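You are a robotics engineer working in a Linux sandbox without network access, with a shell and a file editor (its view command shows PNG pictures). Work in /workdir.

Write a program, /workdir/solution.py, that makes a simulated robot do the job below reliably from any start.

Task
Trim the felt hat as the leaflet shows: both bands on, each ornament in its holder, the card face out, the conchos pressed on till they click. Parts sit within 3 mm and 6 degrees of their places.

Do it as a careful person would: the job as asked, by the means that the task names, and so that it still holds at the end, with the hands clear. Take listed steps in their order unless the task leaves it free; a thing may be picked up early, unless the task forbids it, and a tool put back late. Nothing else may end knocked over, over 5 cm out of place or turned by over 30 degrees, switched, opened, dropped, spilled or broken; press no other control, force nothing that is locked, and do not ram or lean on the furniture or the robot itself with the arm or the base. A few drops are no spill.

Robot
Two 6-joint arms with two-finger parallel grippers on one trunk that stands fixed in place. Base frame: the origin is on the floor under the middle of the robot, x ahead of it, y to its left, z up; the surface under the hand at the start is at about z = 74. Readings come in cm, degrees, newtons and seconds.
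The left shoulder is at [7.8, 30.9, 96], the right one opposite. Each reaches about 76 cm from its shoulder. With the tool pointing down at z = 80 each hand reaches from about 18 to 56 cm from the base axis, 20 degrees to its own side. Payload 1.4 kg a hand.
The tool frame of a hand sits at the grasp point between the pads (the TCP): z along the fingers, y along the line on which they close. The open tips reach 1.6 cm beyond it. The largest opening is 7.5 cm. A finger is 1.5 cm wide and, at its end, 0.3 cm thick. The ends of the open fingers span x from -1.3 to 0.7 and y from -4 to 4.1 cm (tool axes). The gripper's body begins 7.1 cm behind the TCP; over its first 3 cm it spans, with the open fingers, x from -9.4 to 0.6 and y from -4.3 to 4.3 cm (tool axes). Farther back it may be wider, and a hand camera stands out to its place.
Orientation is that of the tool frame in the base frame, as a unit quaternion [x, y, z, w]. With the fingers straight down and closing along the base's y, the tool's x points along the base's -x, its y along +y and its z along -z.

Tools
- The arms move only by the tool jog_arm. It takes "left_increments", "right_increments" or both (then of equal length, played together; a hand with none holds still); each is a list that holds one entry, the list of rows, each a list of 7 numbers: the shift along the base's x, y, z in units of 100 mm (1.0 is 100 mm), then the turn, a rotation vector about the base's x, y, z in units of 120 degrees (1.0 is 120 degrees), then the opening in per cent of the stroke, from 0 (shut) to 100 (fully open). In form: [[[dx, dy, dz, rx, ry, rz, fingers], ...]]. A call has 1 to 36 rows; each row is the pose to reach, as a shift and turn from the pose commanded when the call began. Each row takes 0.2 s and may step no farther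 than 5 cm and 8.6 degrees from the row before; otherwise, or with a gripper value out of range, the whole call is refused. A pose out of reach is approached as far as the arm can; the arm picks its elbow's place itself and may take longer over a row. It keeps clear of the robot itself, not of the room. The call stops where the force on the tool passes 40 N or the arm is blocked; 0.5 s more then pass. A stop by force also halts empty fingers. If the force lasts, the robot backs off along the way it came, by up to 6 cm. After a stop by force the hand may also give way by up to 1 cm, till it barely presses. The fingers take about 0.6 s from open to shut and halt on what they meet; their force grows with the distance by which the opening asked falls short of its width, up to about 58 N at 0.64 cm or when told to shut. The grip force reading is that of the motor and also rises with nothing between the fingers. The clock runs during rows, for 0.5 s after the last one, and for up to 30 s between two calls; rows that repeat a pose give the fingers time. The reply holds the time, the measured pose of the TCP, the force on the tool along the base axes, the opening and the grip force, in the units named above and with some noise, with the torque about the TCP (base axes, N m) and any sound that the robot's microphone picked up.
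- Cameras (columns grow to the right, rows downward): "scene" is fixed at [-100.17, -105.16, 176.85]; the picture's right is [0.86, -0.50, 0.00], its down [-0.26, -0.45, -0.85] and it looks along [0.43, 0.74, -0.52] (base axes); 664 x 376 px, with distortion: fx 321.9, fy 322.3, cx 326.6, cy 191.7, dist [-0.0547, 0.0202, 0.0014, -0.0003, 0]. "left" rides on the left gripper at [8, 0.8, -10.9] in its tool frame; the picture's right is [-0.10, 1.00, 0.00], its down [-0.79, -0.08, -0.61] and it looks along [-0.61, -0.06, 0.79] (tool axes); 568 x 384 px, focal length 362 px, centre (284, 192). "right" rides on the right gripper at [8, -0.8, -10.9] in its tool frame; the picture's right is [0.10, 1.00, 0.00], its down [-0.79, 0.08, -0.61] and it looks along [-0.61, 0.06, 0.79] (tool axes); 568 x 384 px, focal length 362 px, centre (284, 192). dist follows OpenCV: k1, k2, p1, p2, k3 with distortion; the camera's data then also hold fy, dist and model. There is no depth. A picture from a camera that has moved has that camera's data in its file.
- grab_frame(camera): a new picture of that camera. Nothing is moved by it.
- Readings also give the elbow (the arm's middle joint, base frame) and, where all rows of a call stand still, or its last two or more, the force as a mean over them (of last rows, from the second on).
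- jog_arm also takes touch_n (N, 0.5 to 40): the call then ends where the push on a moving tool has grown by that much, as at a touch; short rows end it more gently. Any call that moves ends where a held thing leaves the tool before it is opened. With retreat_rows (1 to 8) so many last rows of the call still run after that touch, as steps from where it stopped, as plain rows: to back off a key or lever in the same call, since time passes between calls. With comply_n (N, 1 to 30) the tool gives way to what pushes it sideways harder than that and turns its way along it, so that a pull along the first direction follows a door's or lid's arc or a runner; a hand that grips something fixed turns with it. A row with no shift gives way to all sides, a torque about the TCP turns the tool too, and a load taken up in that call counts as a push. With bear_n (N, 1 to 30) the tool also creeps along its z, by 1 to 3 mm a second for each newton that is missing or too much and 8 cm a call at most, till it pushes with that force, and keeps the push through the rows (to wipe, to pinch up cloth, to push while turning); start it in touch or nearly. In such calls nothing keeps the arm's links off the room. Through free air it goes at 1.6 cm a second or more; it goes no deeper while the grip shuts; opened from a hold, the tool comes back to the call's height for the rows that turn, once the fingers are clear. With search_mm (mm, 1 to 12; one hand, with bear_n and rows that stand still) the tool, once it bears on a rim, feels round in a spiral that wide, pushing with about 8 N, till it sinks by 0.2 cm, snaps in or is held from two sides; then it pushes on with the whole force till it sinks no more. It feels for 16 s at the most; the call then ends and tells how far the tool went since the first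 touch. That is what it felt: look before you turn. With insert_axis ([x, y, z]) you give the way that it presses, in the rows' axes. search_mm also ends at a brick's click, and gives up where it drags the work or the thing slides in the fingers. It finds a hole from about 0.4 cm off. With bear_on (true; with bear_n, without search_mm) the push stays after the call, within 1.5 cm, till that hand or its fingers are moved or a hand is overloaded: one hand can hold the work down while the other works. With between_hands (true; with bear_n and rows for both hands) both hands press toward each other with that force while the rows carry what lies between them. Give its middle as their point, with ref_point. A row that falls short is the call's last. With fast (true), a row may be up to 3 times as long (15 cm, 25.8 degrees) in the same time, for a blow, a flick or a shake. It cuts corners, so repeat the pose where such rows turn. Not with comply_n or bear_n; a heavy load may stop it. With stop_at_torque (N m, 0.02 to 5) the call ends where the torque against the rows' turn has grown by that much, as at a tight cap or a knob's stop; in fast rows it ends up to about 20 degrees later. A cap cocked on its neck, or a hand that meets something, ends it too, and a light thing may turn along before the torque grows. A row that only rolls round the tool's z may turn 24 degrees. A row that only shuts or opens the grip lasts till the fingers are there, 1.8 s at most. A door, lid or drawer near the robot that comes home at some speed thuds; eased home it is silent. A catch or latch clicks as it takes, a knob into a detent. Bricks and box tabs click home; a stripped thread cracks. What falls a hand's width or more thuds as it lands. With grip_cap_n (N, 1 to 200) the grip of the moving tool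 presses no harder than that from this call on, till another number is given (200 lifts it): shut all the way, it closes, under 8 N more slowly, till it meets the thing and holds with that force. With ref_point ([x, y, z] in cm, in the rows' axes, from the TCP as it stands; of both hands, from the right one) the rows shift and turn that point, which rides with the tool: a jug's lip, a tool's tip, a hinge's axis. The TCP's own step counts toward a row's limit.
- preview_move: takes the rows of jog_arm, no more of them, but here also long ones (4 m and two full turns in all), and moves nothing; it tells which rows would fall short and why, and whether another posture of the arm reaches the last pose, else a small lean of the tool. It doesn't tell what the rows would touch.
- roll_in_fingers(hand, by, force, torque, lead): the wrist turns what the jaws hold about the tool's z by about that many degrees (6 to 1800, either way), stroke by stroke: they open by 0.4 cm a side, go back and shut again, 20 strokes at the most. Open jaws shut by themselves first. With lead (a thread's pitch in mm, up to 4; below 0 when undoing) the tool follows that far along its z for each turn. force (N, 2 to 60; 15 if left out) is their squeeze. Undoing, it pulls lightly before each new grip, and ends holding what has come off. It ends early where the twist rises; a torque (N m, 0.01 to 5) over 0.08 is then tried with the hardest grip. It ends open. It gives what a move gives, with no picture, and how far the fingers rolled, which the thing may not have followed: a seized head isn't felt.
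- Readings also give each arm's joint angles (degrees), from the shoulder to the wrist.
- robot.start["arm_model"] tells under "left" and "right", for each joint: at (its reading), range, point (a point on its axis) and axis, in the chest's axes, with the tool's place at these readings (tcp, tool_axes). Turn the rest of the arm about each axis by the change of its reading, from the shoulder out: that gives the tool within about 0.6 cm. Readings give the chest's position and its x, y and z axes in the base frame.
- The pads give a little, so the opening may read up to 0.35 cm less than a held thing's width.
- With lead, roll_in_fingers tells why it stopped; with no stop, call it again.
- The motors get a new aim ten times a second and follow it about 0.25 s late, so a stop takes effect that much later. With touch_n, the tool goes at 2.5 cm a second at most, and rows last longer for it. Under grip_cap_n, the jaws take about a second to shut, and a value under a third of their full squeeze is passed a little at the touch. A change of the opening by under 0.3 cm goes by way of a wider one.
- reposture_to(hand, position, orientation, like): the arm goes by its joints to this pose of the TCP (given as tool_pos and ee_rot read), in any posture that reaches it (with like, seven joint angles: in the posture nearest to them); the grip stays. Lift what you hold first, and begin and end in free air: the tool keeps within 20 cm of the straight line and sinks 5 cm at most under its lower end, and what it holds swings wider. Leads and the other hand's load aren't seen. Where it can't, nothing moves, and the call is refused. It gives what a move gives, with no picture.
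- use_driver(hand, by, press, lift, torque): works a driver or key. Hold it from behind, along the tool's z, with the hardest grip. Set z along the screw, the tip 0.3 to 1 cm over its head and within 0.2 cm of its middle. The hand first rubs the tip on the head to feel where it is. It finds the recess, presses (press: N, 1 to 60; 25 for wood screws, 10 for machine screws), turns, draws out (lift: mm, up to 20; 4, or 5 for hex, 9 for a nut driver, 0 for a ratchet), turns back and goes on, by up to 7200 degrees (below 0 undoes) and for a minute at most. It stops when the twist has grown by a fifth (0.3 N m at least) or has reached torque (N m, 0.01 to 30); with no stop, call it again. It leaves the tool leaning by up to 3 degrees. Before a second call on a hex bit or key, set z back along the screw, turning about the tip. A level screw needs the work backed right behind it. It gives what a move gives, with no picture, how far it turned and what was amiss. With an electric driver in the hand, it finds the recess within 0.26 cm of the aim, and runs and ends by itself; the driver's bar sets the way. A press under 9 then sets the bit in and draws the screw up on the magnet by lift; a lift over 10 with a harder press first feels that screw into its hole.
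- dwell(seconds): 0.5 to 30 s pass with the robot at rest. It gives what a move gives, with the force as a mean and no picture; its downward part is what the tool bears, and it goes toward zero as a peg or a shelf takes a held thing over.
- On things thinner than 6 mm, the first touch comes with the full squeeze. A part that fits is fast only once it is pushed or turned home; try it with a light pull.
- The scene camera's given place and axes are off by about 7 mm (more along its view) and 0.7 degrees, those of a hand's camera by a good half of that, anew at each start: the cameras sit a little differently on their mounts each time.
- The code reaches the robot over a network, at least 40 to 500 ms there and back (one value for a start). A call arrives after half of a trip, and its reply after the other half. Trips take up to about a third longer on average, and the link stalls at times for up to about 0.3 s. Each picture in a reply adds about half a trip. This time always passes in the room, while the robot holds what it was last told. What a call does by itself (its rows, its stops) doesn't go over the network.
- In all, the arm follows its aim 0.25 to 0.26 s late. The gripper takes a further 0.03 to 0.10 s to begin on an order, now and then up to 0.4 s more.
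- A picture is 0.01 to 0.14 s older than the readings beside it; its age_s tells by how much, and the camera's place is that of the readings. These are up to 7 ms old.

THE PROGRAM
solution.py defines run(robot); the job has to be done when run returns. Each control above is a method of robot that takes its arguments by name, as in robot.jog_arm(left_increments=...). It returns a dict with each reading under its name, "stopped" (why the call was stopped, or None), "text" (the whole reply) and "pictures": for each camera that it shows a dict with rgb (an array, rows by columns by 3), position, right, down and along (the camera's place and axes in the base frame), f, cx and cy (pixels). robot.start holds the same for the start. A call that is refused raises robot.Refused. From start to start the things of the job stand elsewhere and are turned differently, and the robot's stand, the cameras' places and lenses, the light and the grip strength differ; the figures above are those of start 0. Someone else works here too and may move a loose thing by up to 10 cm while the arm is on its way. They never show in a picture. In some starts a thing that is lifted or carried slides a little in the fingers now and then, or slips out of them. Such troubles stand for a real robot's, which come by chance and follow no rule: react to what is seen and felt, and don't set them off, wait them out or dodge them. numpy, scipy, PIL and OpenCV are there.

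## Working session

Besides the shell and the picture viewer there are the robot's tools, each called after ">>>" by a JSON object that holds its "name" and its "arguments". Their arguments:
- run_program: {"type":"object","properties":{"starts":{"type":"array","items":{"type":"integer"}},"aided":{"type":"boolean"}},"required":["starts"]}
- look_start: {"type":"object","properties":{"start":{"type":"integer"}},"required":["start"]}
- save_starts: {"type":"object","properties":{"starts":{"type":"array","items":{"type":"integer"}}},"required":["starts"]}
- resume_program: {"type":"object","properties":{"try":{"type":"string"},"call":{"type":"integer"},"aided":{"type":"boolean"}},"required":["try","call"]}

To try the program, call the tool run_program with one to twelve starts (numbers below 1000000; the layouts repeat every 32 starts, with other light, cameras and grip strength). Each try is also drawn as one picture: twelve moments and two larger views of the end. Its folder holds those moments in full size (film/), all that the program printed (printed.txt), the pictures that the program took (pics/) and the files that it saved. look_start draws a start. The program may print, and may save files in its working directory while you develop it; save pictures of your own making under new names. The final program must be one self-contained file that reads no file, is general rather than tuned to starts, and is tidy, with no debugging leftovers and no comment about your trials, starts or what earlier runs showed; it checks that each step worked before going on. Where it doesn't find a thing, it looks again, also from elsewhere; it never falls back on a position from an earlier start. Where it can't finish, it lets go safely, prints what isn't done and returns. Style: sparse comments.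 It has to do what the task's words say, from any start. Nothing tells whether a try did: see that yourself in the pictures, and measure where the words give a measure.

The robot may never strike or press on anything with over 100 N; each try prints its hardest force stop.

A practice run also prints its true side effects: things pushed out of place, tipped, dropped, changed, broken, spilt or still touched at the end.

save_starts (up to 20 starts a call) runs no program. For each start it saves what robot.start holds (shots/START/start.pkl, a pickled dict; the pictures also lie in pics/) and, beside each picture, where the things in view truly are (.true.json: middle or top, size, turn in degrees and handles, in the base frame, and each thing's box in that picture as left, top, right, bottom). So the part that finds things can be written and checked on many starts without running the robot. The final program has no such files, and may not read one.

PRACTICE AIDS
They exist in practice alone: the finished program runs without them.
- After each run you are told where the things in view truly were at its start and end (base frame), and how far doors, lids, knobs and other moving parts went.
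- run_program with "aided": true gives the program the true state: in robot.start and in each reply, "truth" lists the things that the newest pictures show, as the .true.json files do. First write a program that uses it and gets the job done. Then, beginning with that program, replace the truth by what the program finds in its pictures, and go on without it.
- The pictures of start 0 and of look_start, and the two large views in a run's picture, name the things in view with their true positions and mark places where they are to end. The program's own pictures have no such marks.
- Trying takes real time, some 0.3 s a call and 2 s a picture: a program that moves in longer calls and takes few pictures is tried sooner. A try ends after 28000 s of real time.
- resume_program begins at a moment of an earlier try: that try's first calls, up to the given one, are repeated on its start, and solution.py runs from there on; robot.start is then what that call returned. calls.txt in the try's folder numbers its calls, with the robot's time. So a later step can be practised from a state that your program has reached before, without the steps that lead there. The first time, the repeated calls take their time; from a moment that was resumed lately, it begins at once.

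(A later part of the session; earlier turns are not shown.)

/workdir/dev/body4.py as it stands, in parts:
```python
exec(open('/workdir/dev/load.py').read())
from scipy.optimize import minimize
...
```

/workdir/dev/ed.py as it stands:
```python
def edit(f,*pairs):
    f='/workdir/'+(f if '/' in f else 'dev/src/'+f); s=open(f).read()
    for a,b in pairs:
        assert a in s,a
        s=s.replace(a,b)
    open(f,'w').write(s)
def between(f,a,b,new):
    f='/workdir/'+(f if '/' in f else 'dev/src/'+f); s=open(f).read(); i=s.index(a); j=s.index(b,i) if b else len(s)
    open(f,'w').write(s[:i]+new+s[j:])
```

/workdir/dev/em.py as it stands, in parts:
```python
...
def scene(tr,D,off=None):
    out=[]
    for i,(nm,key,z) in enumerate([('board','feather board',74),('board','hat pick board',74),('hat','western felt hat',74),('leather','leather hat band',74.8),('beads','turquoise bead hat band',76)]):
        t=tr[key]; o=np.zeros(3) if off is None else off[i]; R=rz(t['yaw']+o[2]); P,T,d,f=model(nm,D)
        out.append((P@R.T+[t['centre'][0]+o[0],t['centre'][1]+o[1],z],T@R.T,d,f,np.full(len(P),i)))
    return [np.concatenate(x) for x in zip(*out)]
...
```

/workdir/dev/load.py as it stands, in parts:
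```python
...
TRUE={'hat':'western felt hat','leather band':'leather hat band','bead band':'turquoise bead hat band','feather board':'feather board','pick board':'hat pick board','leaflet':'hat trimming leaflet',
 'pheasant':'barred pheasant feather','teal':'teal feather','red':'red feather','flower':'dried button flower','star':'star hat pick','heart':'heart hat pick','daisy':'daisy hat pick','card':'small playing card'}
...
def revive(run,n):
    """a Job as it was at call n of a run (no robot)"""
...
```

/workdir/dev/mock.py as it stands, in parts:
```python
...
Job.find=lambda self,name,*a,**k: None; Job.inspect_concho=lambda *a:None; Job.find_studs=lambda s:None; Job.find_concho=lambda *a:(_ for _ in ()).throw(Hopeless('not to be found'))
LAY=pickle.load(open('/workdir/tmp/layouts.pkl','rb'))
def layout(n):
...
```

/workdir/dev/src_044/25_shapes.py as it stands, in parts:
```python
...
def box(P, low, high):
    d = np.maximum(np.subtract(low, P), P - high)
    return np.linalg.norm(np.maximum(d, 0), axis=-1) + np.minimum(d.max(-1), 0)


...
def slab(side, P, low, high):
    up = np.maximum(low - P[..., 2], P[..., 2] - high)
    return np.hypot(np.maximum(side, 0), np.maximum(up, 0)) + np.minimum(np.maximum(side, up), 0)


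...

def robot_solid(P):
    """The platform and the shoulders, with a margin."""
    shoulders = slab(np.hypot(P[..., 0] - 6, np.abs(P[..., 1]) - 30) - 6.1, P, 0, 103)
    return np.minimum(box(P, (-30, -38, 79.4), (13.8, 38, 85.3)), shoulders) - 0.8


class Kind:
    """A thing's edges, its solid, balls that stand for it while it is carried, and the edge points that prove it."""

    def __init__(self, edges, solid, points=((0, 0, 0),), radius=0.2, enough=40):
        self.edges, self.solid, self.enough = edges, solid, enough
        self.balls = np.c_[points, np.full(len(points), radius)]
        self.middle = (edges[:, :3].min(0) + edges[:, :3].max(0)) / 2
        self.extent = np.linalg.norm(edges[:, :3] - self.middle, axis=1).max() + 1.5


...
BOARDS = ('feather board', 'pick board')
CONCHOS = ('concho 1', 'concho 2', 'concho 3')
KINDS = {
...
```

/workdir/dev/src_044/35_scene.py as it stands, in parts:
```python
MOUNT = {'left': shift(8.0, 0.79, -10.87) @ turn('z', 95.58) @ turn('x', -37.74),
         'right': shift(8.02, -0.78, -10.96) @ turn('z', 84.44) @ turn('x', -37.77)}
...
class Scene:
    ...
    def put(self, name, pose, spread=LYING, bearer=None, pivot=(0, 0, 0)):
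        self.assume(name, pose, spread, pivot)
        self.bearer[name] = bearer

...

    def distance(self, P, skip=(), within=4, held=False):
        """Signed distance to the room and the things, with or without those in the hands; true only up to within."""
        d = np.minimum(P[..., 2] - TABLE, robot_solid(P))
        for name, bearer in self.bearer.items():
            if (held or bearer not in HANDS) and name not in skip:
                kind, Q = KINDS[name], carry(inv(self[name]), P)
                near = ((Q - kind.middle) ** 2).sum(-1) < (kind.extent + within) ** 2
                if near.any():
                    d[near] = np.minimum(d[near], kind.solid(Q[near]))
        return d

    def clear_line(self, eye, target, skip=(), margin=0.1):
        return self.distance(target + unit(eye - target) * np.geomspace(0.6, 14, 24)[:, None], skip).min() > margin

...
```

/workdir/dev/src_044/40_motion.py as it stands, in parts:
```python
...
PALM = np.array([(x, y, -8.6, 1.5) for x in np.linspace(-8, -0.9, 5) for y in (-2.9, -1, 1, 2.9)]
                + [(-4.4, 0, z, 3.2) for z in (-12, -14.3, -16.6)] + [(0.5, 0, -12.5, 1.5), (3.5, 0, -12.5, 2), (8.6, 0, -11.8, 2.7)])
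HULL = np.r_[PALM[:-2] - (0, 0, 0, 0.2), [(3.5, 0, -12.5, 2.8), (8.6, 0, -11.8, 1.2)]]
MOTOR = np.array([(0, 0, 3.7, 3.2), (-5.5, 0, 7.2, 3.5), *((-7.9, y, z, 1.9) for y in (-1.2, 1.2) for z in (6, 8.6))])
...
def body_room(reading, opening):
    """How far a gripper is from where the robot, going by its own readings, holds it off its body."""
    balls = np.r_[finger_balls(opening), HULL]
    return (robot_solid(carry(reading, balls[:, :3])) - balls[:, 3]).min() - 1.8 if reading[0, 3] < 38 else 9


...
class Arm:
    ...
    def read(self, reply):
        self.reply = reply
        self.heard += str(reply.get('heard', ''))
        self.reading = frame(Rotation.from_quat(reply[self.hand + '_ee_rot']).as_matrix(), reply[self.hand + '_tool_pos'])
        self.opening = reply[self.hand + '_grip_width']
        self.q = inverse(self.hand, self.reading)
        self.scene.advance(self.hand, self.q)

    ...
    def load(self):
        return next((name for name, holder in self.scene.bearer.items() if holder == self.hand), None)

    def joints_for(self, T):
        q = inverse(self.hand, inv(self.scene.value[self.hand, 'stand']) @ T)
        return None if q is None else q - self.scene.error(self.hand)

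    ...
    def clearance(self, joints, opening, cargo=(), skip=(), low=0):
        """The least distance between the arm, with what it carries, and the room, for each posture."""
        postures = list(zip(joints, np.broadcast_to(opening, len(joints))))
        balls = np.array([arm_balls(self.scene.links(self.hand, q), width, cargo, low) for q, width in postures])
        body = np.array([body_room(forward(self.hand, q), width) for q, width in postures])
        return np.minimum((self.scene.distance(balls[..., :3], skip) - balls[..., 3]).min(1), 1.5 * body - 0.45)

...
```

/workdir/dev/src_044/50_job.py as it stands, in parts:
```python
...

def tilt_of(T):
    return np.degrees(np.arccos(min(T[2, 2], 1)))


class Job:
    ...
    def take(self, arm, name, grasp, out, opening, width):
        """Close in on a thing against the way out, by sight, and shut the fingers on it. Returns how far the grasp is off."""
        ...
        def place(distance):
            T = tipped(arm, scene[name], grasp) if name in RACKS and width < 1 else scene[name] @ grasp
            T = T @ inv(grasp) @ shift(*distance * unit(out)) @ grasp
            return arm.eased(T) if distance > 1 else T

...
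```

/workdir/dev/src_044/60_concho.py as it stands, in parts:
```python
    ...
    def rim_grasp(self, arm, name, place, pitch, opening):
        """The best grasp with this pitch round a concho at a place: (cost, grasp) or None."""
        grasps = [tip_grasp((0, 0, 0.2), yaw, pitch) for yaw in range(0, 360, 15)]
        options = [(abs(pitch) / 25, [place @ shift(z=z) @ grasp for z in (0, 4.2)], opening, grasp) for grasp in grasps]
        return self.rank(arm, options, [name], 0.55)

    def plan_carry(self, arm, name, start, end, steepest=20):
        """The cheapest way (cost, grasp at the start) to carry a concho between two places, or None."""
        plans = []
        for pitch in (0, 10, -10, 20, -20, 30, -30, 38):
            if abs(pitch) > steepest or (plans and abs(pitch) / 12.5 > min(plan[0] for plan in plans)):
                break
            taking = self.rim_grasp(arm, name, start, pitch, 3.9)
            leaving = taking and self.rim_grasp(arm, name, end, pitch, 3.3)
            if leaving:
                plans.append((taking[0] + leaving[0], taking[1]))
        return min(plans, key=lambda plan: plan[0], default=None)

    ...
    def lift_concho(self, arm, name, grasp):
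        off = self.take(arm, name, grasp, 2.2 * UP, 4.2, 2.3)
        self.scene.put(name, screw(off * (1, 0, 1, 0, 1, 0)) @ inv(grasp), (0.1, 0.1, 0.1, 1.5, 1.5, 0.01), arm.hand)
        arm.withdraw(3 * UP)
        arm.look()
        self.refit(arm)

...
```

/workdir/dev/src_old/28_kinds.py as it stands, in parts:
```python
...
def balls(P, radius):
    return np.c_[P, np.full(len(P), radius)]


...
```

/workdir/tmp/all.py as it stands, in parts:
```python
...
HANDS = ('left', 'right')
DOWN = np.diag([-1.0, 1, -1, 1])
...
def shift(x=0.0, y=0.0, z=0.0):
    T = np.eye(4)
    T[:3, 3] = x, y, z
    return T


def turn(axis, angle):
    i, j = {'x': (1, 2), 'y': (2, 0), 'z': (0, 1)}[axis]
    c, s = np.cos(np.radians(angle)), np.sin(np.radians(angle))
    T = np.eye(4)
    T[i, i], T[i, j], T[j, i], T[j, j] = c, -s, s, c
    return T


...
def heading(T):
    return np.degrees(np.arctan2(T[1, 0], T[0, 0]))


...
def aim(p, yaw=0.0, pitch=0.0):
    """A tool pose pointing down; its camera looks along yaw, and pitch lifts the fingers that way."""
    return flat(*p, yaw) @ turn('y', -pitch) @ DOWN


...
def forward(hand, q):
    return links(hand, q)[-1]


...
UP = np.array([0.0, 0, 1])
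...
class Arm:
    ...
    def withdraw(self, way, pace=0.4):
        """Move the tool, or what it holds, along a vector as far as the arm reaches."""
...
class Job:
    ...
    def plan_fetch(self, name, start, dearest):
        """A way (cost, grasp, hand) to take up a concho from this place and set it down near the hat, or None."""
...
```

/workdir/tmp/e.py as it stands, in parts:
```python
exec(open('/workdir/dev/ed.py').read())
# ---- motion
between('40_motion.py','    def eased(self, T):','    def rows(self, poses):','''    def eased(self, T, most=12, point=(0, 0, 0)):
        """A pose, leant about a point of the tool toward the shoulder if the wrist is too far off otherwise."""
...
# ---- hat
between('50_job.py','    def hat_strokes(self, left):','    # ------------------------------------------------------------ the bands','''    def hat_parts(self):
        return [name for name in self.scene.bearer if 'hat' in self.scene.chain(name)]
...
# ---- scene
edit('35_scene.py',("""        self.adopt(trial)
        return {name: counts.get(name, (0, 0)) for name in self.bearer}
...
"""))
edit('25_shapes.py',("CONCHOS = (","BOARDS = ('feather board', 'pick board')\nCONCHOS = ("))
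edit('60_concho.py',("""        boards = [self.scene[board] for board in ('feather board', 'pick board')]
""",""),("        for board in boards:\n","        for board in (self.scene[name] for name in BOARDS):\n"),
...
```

```bash
cd /workdir; python3 - <<'E'
exec(open('/workdir/dev/ed.py').read())
between('25_shapes.py','def robot_solid(P):','class Kind:','''def robot_solid(P):
    """The platform and the shoulders."""
    shoulders = slab(np.hypot(P[..., 0] - 6, np.abs(P[..., 1]) - 30) - 7, P, 0, 104)
    return np.minimum(box(P, (-30, -38, 79.6), (15, 38, 87.5)), shoulders)


''')
edit('35_scene.py',('robot_solid(P))','robot_solid(P) - berth)'),('within=4, held=False):','within=4, held=False, berth=0.7):'))
edit('40_motion.py',('HULL = np.r_[PALM[:-2] - (0, 0, 0, 0.2), [(3.5, 0, -12.5, 2.8), (8.6, 0, -11.8, 1.2)]]','HULL = np.r_[PALM[:-2] - (0, 0, 0, 0.5), [(3.5, 0, -12.5, 2.55), (8.6, 0, -11.8, 0.35)]]'),
('.min() - 1.8 if','.min() - 1.4 if'),('self.scene.distance(balls[..., :3], skip) -','self.scene.distance(balls[..., :3], skip, berth=-1) -'))
E
cat > dev/t8.py <<'E'
exec(open('/workdir/dev/load.py').read())
for run,n in (('044_start329',313),('043_start297',380)):
    job,S,L=revive(run,n); sc=job.scene; name='concho 3'; sc.put(name,shift(17.46,-8.37,74)); print(run,[sc.value[h,'stand'][:3,3] for h in HANDS],[sc.value[h,'offset'] for h in HANDS])
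    for h,arm in job.arms.items():
        out=[]
        for pitch in (0,-10,-20,-25,-30,-35,-40):
          for roll in (0,8,-8,16,-16):
            for yaw in range(-180,180,15):
                G=sc[name]@aim((0,0,.2),yaw,pitch)@turn('x',roll)@shift(0.5,0,-1.42); q=[arm.joints_for(shift(z=z)@G) for z in (0,4.2)]
                if min(map(slack,q))>2: out.append((round(arm.clearance(q,3.9,(),[name],.55+abs(roll)/25).min(),2),pitch,roll,yaw,[round(body_room(forward(h,k),3.9),1) for k in q],round(min(map(slack,q))),bool(sc.clear_line((G@MOUNT[h])[:3,3],sc[name][:3,3]+UP,[name]))))
        print(h,*sorted(out)[::-1][:5],*[o for o in sorted(out)[::-1] if o[2]==0][:3],sep='\n  ')
    print(job.plan_fetch(name,sc[name],8))
E
OMP_NUM_THREADS=1 python3 dev/t8.py | sed 's/np.float64//g'
```

```text
044_start329 [array([ 0.31, -0.38, -0.09]), array([ 1.27, -0.52, -0.14])] [array([-0.6 ,  0.23, -0.26,  0.24,  1.52,  1.64]), array([ 0.01,  0.07,  0.1 ,  2.38, -0.46, -1.87])]
left
  ((-0.55), -25, 8, 0, [(1.0), (-0.1)], 12, False)
  ((-0.57), -25, 16, 0, [(0.6), (-0.1)], 13, False)
  ((-0.63), -25, -8, 0, [(1.1), (-0.1)], 8, False)
  ((-0.65), -20, 0, 0, [(-0.0), (-0.1)], 9, False)
  ((-0.67), -20, -8, 0, [(-0.1), (-0.1)], 7, False)
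  ((-0.65), -20, 0, 0, [(-0.0), (-0.1)], 9, False)
  ((-0.98), -25, 0, 0, [(1.1), (-0.1)], 10, False)
  ((-1.27), -25, 0, 15, [(1.0), (-0.5)], 12, False)
right
  ((-1.01), -25, 8, 0, [(-0.0), (-0.4)], 20, False)
  ((-1.03), -25, 16, 0, [(-0.3), (-0.4)], 17, False)
  ((-1.08), -30, 16, 0, [(0.2), (-0.3)], 19, True)
  ((-1.3), -25, -16, 0, [(-0.2), (-0.2)], 30, False)
  ((-1.36), -25, -8, 0, [(-0.0), (-0.3)], 27, False)
  ((-1.46), -25, 0, -15, [(-0.0), (-0.7)], 27, False)
  ((-1.5), -30, 0, 15, [(0.5), (-0.7)], 21, True)
  ((-1.66), -25, 0, 15, [(-0.0), (-0.8)], 19, False)
None
043_start297 [array([ 0.34, -0.31,  0.06]), array([ 1.28, -0.48, -0.08])] [array([-0.48,  0.18, -0.06,  0.09,  1.37,  1.25]), array([-0.03,  0.11,  0.29,  2.22, -0.38, -1.81])]
left
  ((-0.55), -25, 16, 0, [(0.5), (-0.1)], 13, False)
  ((-0.58), -25, 8, 0, [(0.9), (-0.1)], 11, False)
  ((-0.65), -25, -8, 0, [(0.9), (-0.1)], 8, False)
  ((-0.7), -20, 0, 0, [(-0.2), (-0.2)], 8, False)
  ((-0.79), -20, -8, 0, [(-0.2), (-0.1)], 7, False)
  ((-0.7), -20, 0, 0, [(-0.2), (-0.2)], 8, False)
  ((-0.99), -25, 0, 0, [(1.0), (-0.1)], 10, False)
  ((-1.24), -30, 0, -15, [(1.4), (-0.5)], 7, True)
right
  ((-0.92), -25, 8, 0, [(-0.0), (-0.3)], 20, False)
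  ((-0.95), -25, 16, 0, [(-0.3), (-0.3)], 17, False)
  ((-1.0), -30, 16, 0, [(0.2), (-0.3)], 19, True)
  ((-1.3), -25, 0, -15, [(-0.0), (-0.6)], 27, False)
  ((-1.31), -25, -16, 0, [(-0.2), (-0.1)], 30, False)
  ((-1.3), -25, 0, -15, [(-0.0), (-0.6)], 27, False)
  ((-1.4), -30, 0, 15, [(0.5), (-0.6)], 21, True)
  ((-1.56), -25, 0, 15, [(0.0), (-0.7)], 19, False)
None
```

```bash
cd /workdir; python3 - <<'E'
exec(open('/workdir/dev/ed.py').read())
edit('50_job.py',('def tilt_of(T):','''def way_up(place):
    """The way out from a concho: upward, and outward too if the robot's platform is close above."""
    return UP + (place[0, 3] < 20) * 0.5 * place[0, :3]


def tilt_of(T):'''))
edit('60_concho.py',('''        options = [(abs(pitch) / 25, [place @ shift(z=z) @ grasp for z in (0, 4.2)], opening, grasp) for grasp in grasps]
''','''        sights = np.linspace([(place @ grasp @ MOUNT[arm.hand])[:3, 3] for grasp in grasps], place[:3, 3], 12)
        options = [(abs(pitch) / 25 + 2 * hidden, [place @ shift(*z * way_up(place)) @ grasp for z in (0, 4.2)], opening, grasp)
                   for grasp, hidden in zip(grasps, robot_solid(sights).min(0) < 0.8)]
'''),("grasp, 2.2 * UP, 4.2, 2.3)","grasp, 2.2 * way_up(place), 4.2, 2.3)"),
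('''        off = self.take(arm, name, grasp, 2.2''','''        place = self.scene[name]
        off = self.take(arm, name, grasp, 2.2'''),
("        arm.withdraw(3 * UP)\n","        arm.withdraw(3 * way_up(shift(*place[:3, 3])))\n"),
("30, -30, 38)","30, -29, 38, -36)"))
E
cat > dev/t8.py <<'E'
exec(open('/workdir/dev/load.py').read())
for run,n in (('044_start329',313),('043_start297',380),('044_start329',700)):
  job,S,L=revive(run,n); sc=job.scene; name='concho 3'
  for x in (17.8,17.4,17):
    sc.put(name,shift(x,-8.37,74))
    for h,arm in job.arms.items():
        print(x,h,[(p,r and (round(r[0],1),round(heading(r[1]@DOWN)))) for p in (-20,-25,-29,-33,-36) for r in [job.rim_grasp(arm,name,sc[name],p,3.9)]],end='')
    r=job.plan_fetch(name,sc[name],8); print(r and (r[0],r[2]))
E
OMP_NUM_THREADS=1 python3 dev/t8.py | sed 's/np.float64//g'
```

```text
17.8 left [(-20, ((7.4), 0)), (-25, ((7.7), 30)), (-29, ((6.4), 45)), (-33, ((5.5), 45)), (-36, None)]17.8 right [(-20, None), (-25, ((6.1), 30)), (-29, None), (-33, None), (-36, None)]((7.548513446418935), 'left')
17.4 left [(-20, None), (-25, ((6.3), 30)), (-29, None), (-33, None), (-36, None)]17.4 right [(-20, None), (-25, None), (-29, None), (-33, ((5.8), 30)), (-36, None)]None
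17 left [(-20, None), (-25, None), (-29, None), (-33, None), (-36, None)]17 right [(-20, None), (-25, None), (-29, None), (-33, None), (-36, None)]None
17.8 left [(-20, ((8.0), 0)), (-25, ((7.3), 30)), (-29, None), (-33, ((5.5), 45)), (-36, None)]17.8 right [(-20, None), (-25, ((6.1), 30)), (-29, None), (-33, None), (-36, None)]((8.78601494462276), 'left')
17.4 left [(-20, None), (-25, ((6.1), 30)), (-29, None), (-33, None), (-36, None)]17.4 right [(-20, None), (-25, None), (-29, ((6.4), 30)), (-33, ((5.6), 30)), (-36, None)]((8.227083506181142), 'right')
17 left [(-20, None), (-25, ((9.0), -15)), (-29, None), (-33, None), (-36, None)]17 right [(-20, None), (-25, None), (-29, None), (-33, None), (-36, None)]None
17.8 left [(-20, ((9.2), -30)), (-25, None), (-29, None), (-33, None), (-36, None)]17.8 right [(-20, None), (-25, None), (-29, None), (-33, None), (-36, None)]None
17.4 left [(-20, None), (-25, None), (-29, None), (-33, None), (-36, None)]17.4 right [(-20, None), (-25, None), (-29, None), (-33, None), (-36, None)]None
17 left [(-20, None), (-25, None), (-29, None), (-33, None), (-36, None)]17 right [(-20, None), (-25, None), (-29, None), (-33, None), (-36, None)]None
```

```bash
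cd /workdir; cat > dev/t8.py <<'E'
exec(open('/workdir/dev/load.py').read())
for run,n in (('044_start329',313),):
 job,S,L=revive(run,n); sc=job.scene; name='concho 3'; H=sc['hat']
 for dx in (3,4.5):
  sc.put('hat',shift(dx)@H)
  for x in (17.8,17.4,17,16.4):
    sc.put(name,shift(x,-8.37,74))
    for h,arm in job.arms.items():
        print(x,h,[(p,r and (round(r[0],1),round(heading(r[1]@DOWN)))) for p in (-20,-25,-29,-33,-36) for r in [job.rim_grasp(arm,name,sc[name],p,3.9)]],end='')
    r=job.plan_fetch(name,sc[name],8); print(r and (r[0],r[2]))
LAY=pickle.load(open('/workdir/tmp/layouts.pkl','rb'))
for k,(tr,C) in sorted(LAY.items()):
    c=[c['centre'] for c in C if c['centre'][0]<24]
    if c: print(k,c,tr[TRUE['hat']]['centre'],tr.get(TRUE['leaflet'],{}).get('centre'))
E
OMP_NUM_THREADS=1 python3 dev/t8.py | sed 's/np.float64//g'
```

```text
17.8 left [(-20, ((6.8), 0)), (-25, ((3.0), 15)), (-29, ((3.1), 30)), (-33, None), (-36, None)]17.8 right [(-20, None), (-25, ((4.3), 15)), (-29, ((2.9), 15)), (-33, None), (-36, None)]((4.083425987856902), 'right')
17.4 left [(-20, None), (-25, ((3.0), 15)), (-29, ((3.9), 30)), (-33, None), (-36, ((6.1), 45))]17.4 right [(-20, None), (-25, None), (-29, ((3.7), 15)), (-33, None), (-36, None)]((4.81086734143296), 'right')
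17 left [(-20, None), (-25, ((3.2), 0)), (-29, ((5.6), -15)), (-33, None), (-36, None)]17 right [(-20, None), (-25, None), (-29, ((4.5), 15)), (-33, None), (-36, None)]((5.6149563370672615), 'right')
16.4 left [(-20, None), (-25, ((8.5), 0)), (-29, ((6.8), 0)), (-33, None), (-36, None)]16.4 right [(-20, None), (-25, None), (-29, None), (-33, None), (-36, None)]((7.965541509118319), 'left')
17.8 left [(-20, ((6.8), 0)), (-25, ((3.0), 15)), (-29, ((4.4), 0)), (-33, ((4.1), 45)), (-36, ((2.6), 45))]17.8 right [(-20, None), (-25, ((4.3), 15)), (-29, ((4.8), 30)), (-33, None), (-36, ((8.2), -45))]((5.995542481613583), 'right')
17.4 left [(-20, None), (-25, ((3.0), 15)), (-29, ((2.9), 0)), (-33, ((6.2), 0)), (-36, ((6.1), 45))]17.4 right [(-20, None), (-25, None), (-29, ((3.7), 0)), (-33, ((6.7), 30)), (-36, None)]((4.85187089156502), 'right')
17 left [(-20, None), (-25, ((3.2), 0)), (-29, ((3.2), 0)), (-33, ((3.7), 0)), (-36, ((5.0), 30))]17 right [(-20, None), (-25, None), (-29, ((4.0), 15)), (-33, None), (-36, ((5.1), 30))]((5.1365278008245046), 'right')
16.4 left [(-20, None), (-25, ((8.5), 0)), (-29, ((3.3), 0)), (-33, ((1.3), 0)), (-36, ((6.0), 30))]16.4 right [(-20, None), (-25, None), (-29, None), (-33, ((4.5), 0)), (-36, ((5.2), 15))]((7.013394296508645), 'right')
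8 [[22.6, -1.2, 74.5]] [42.5, -4.0, 79.6] [71.5, -6.0, 87.3]
9 [[17.6, -8.2, 74.5]] [39.3, -9.6, 79.6] [66.9, -7.5, 87.3]
10 [[19.8, -1.8, 74.5]] [37.5, -9.0, 79.6] [66.8, -8.9, 87.3]
17 [[23.8, -5.2, 74.5]] [42.5, -4.0, 79.6] [70.0, -4.9, 87.3]
23 [[21.8, -9.5, 74.5]] [41.9, -13.1, 79.6] None
```

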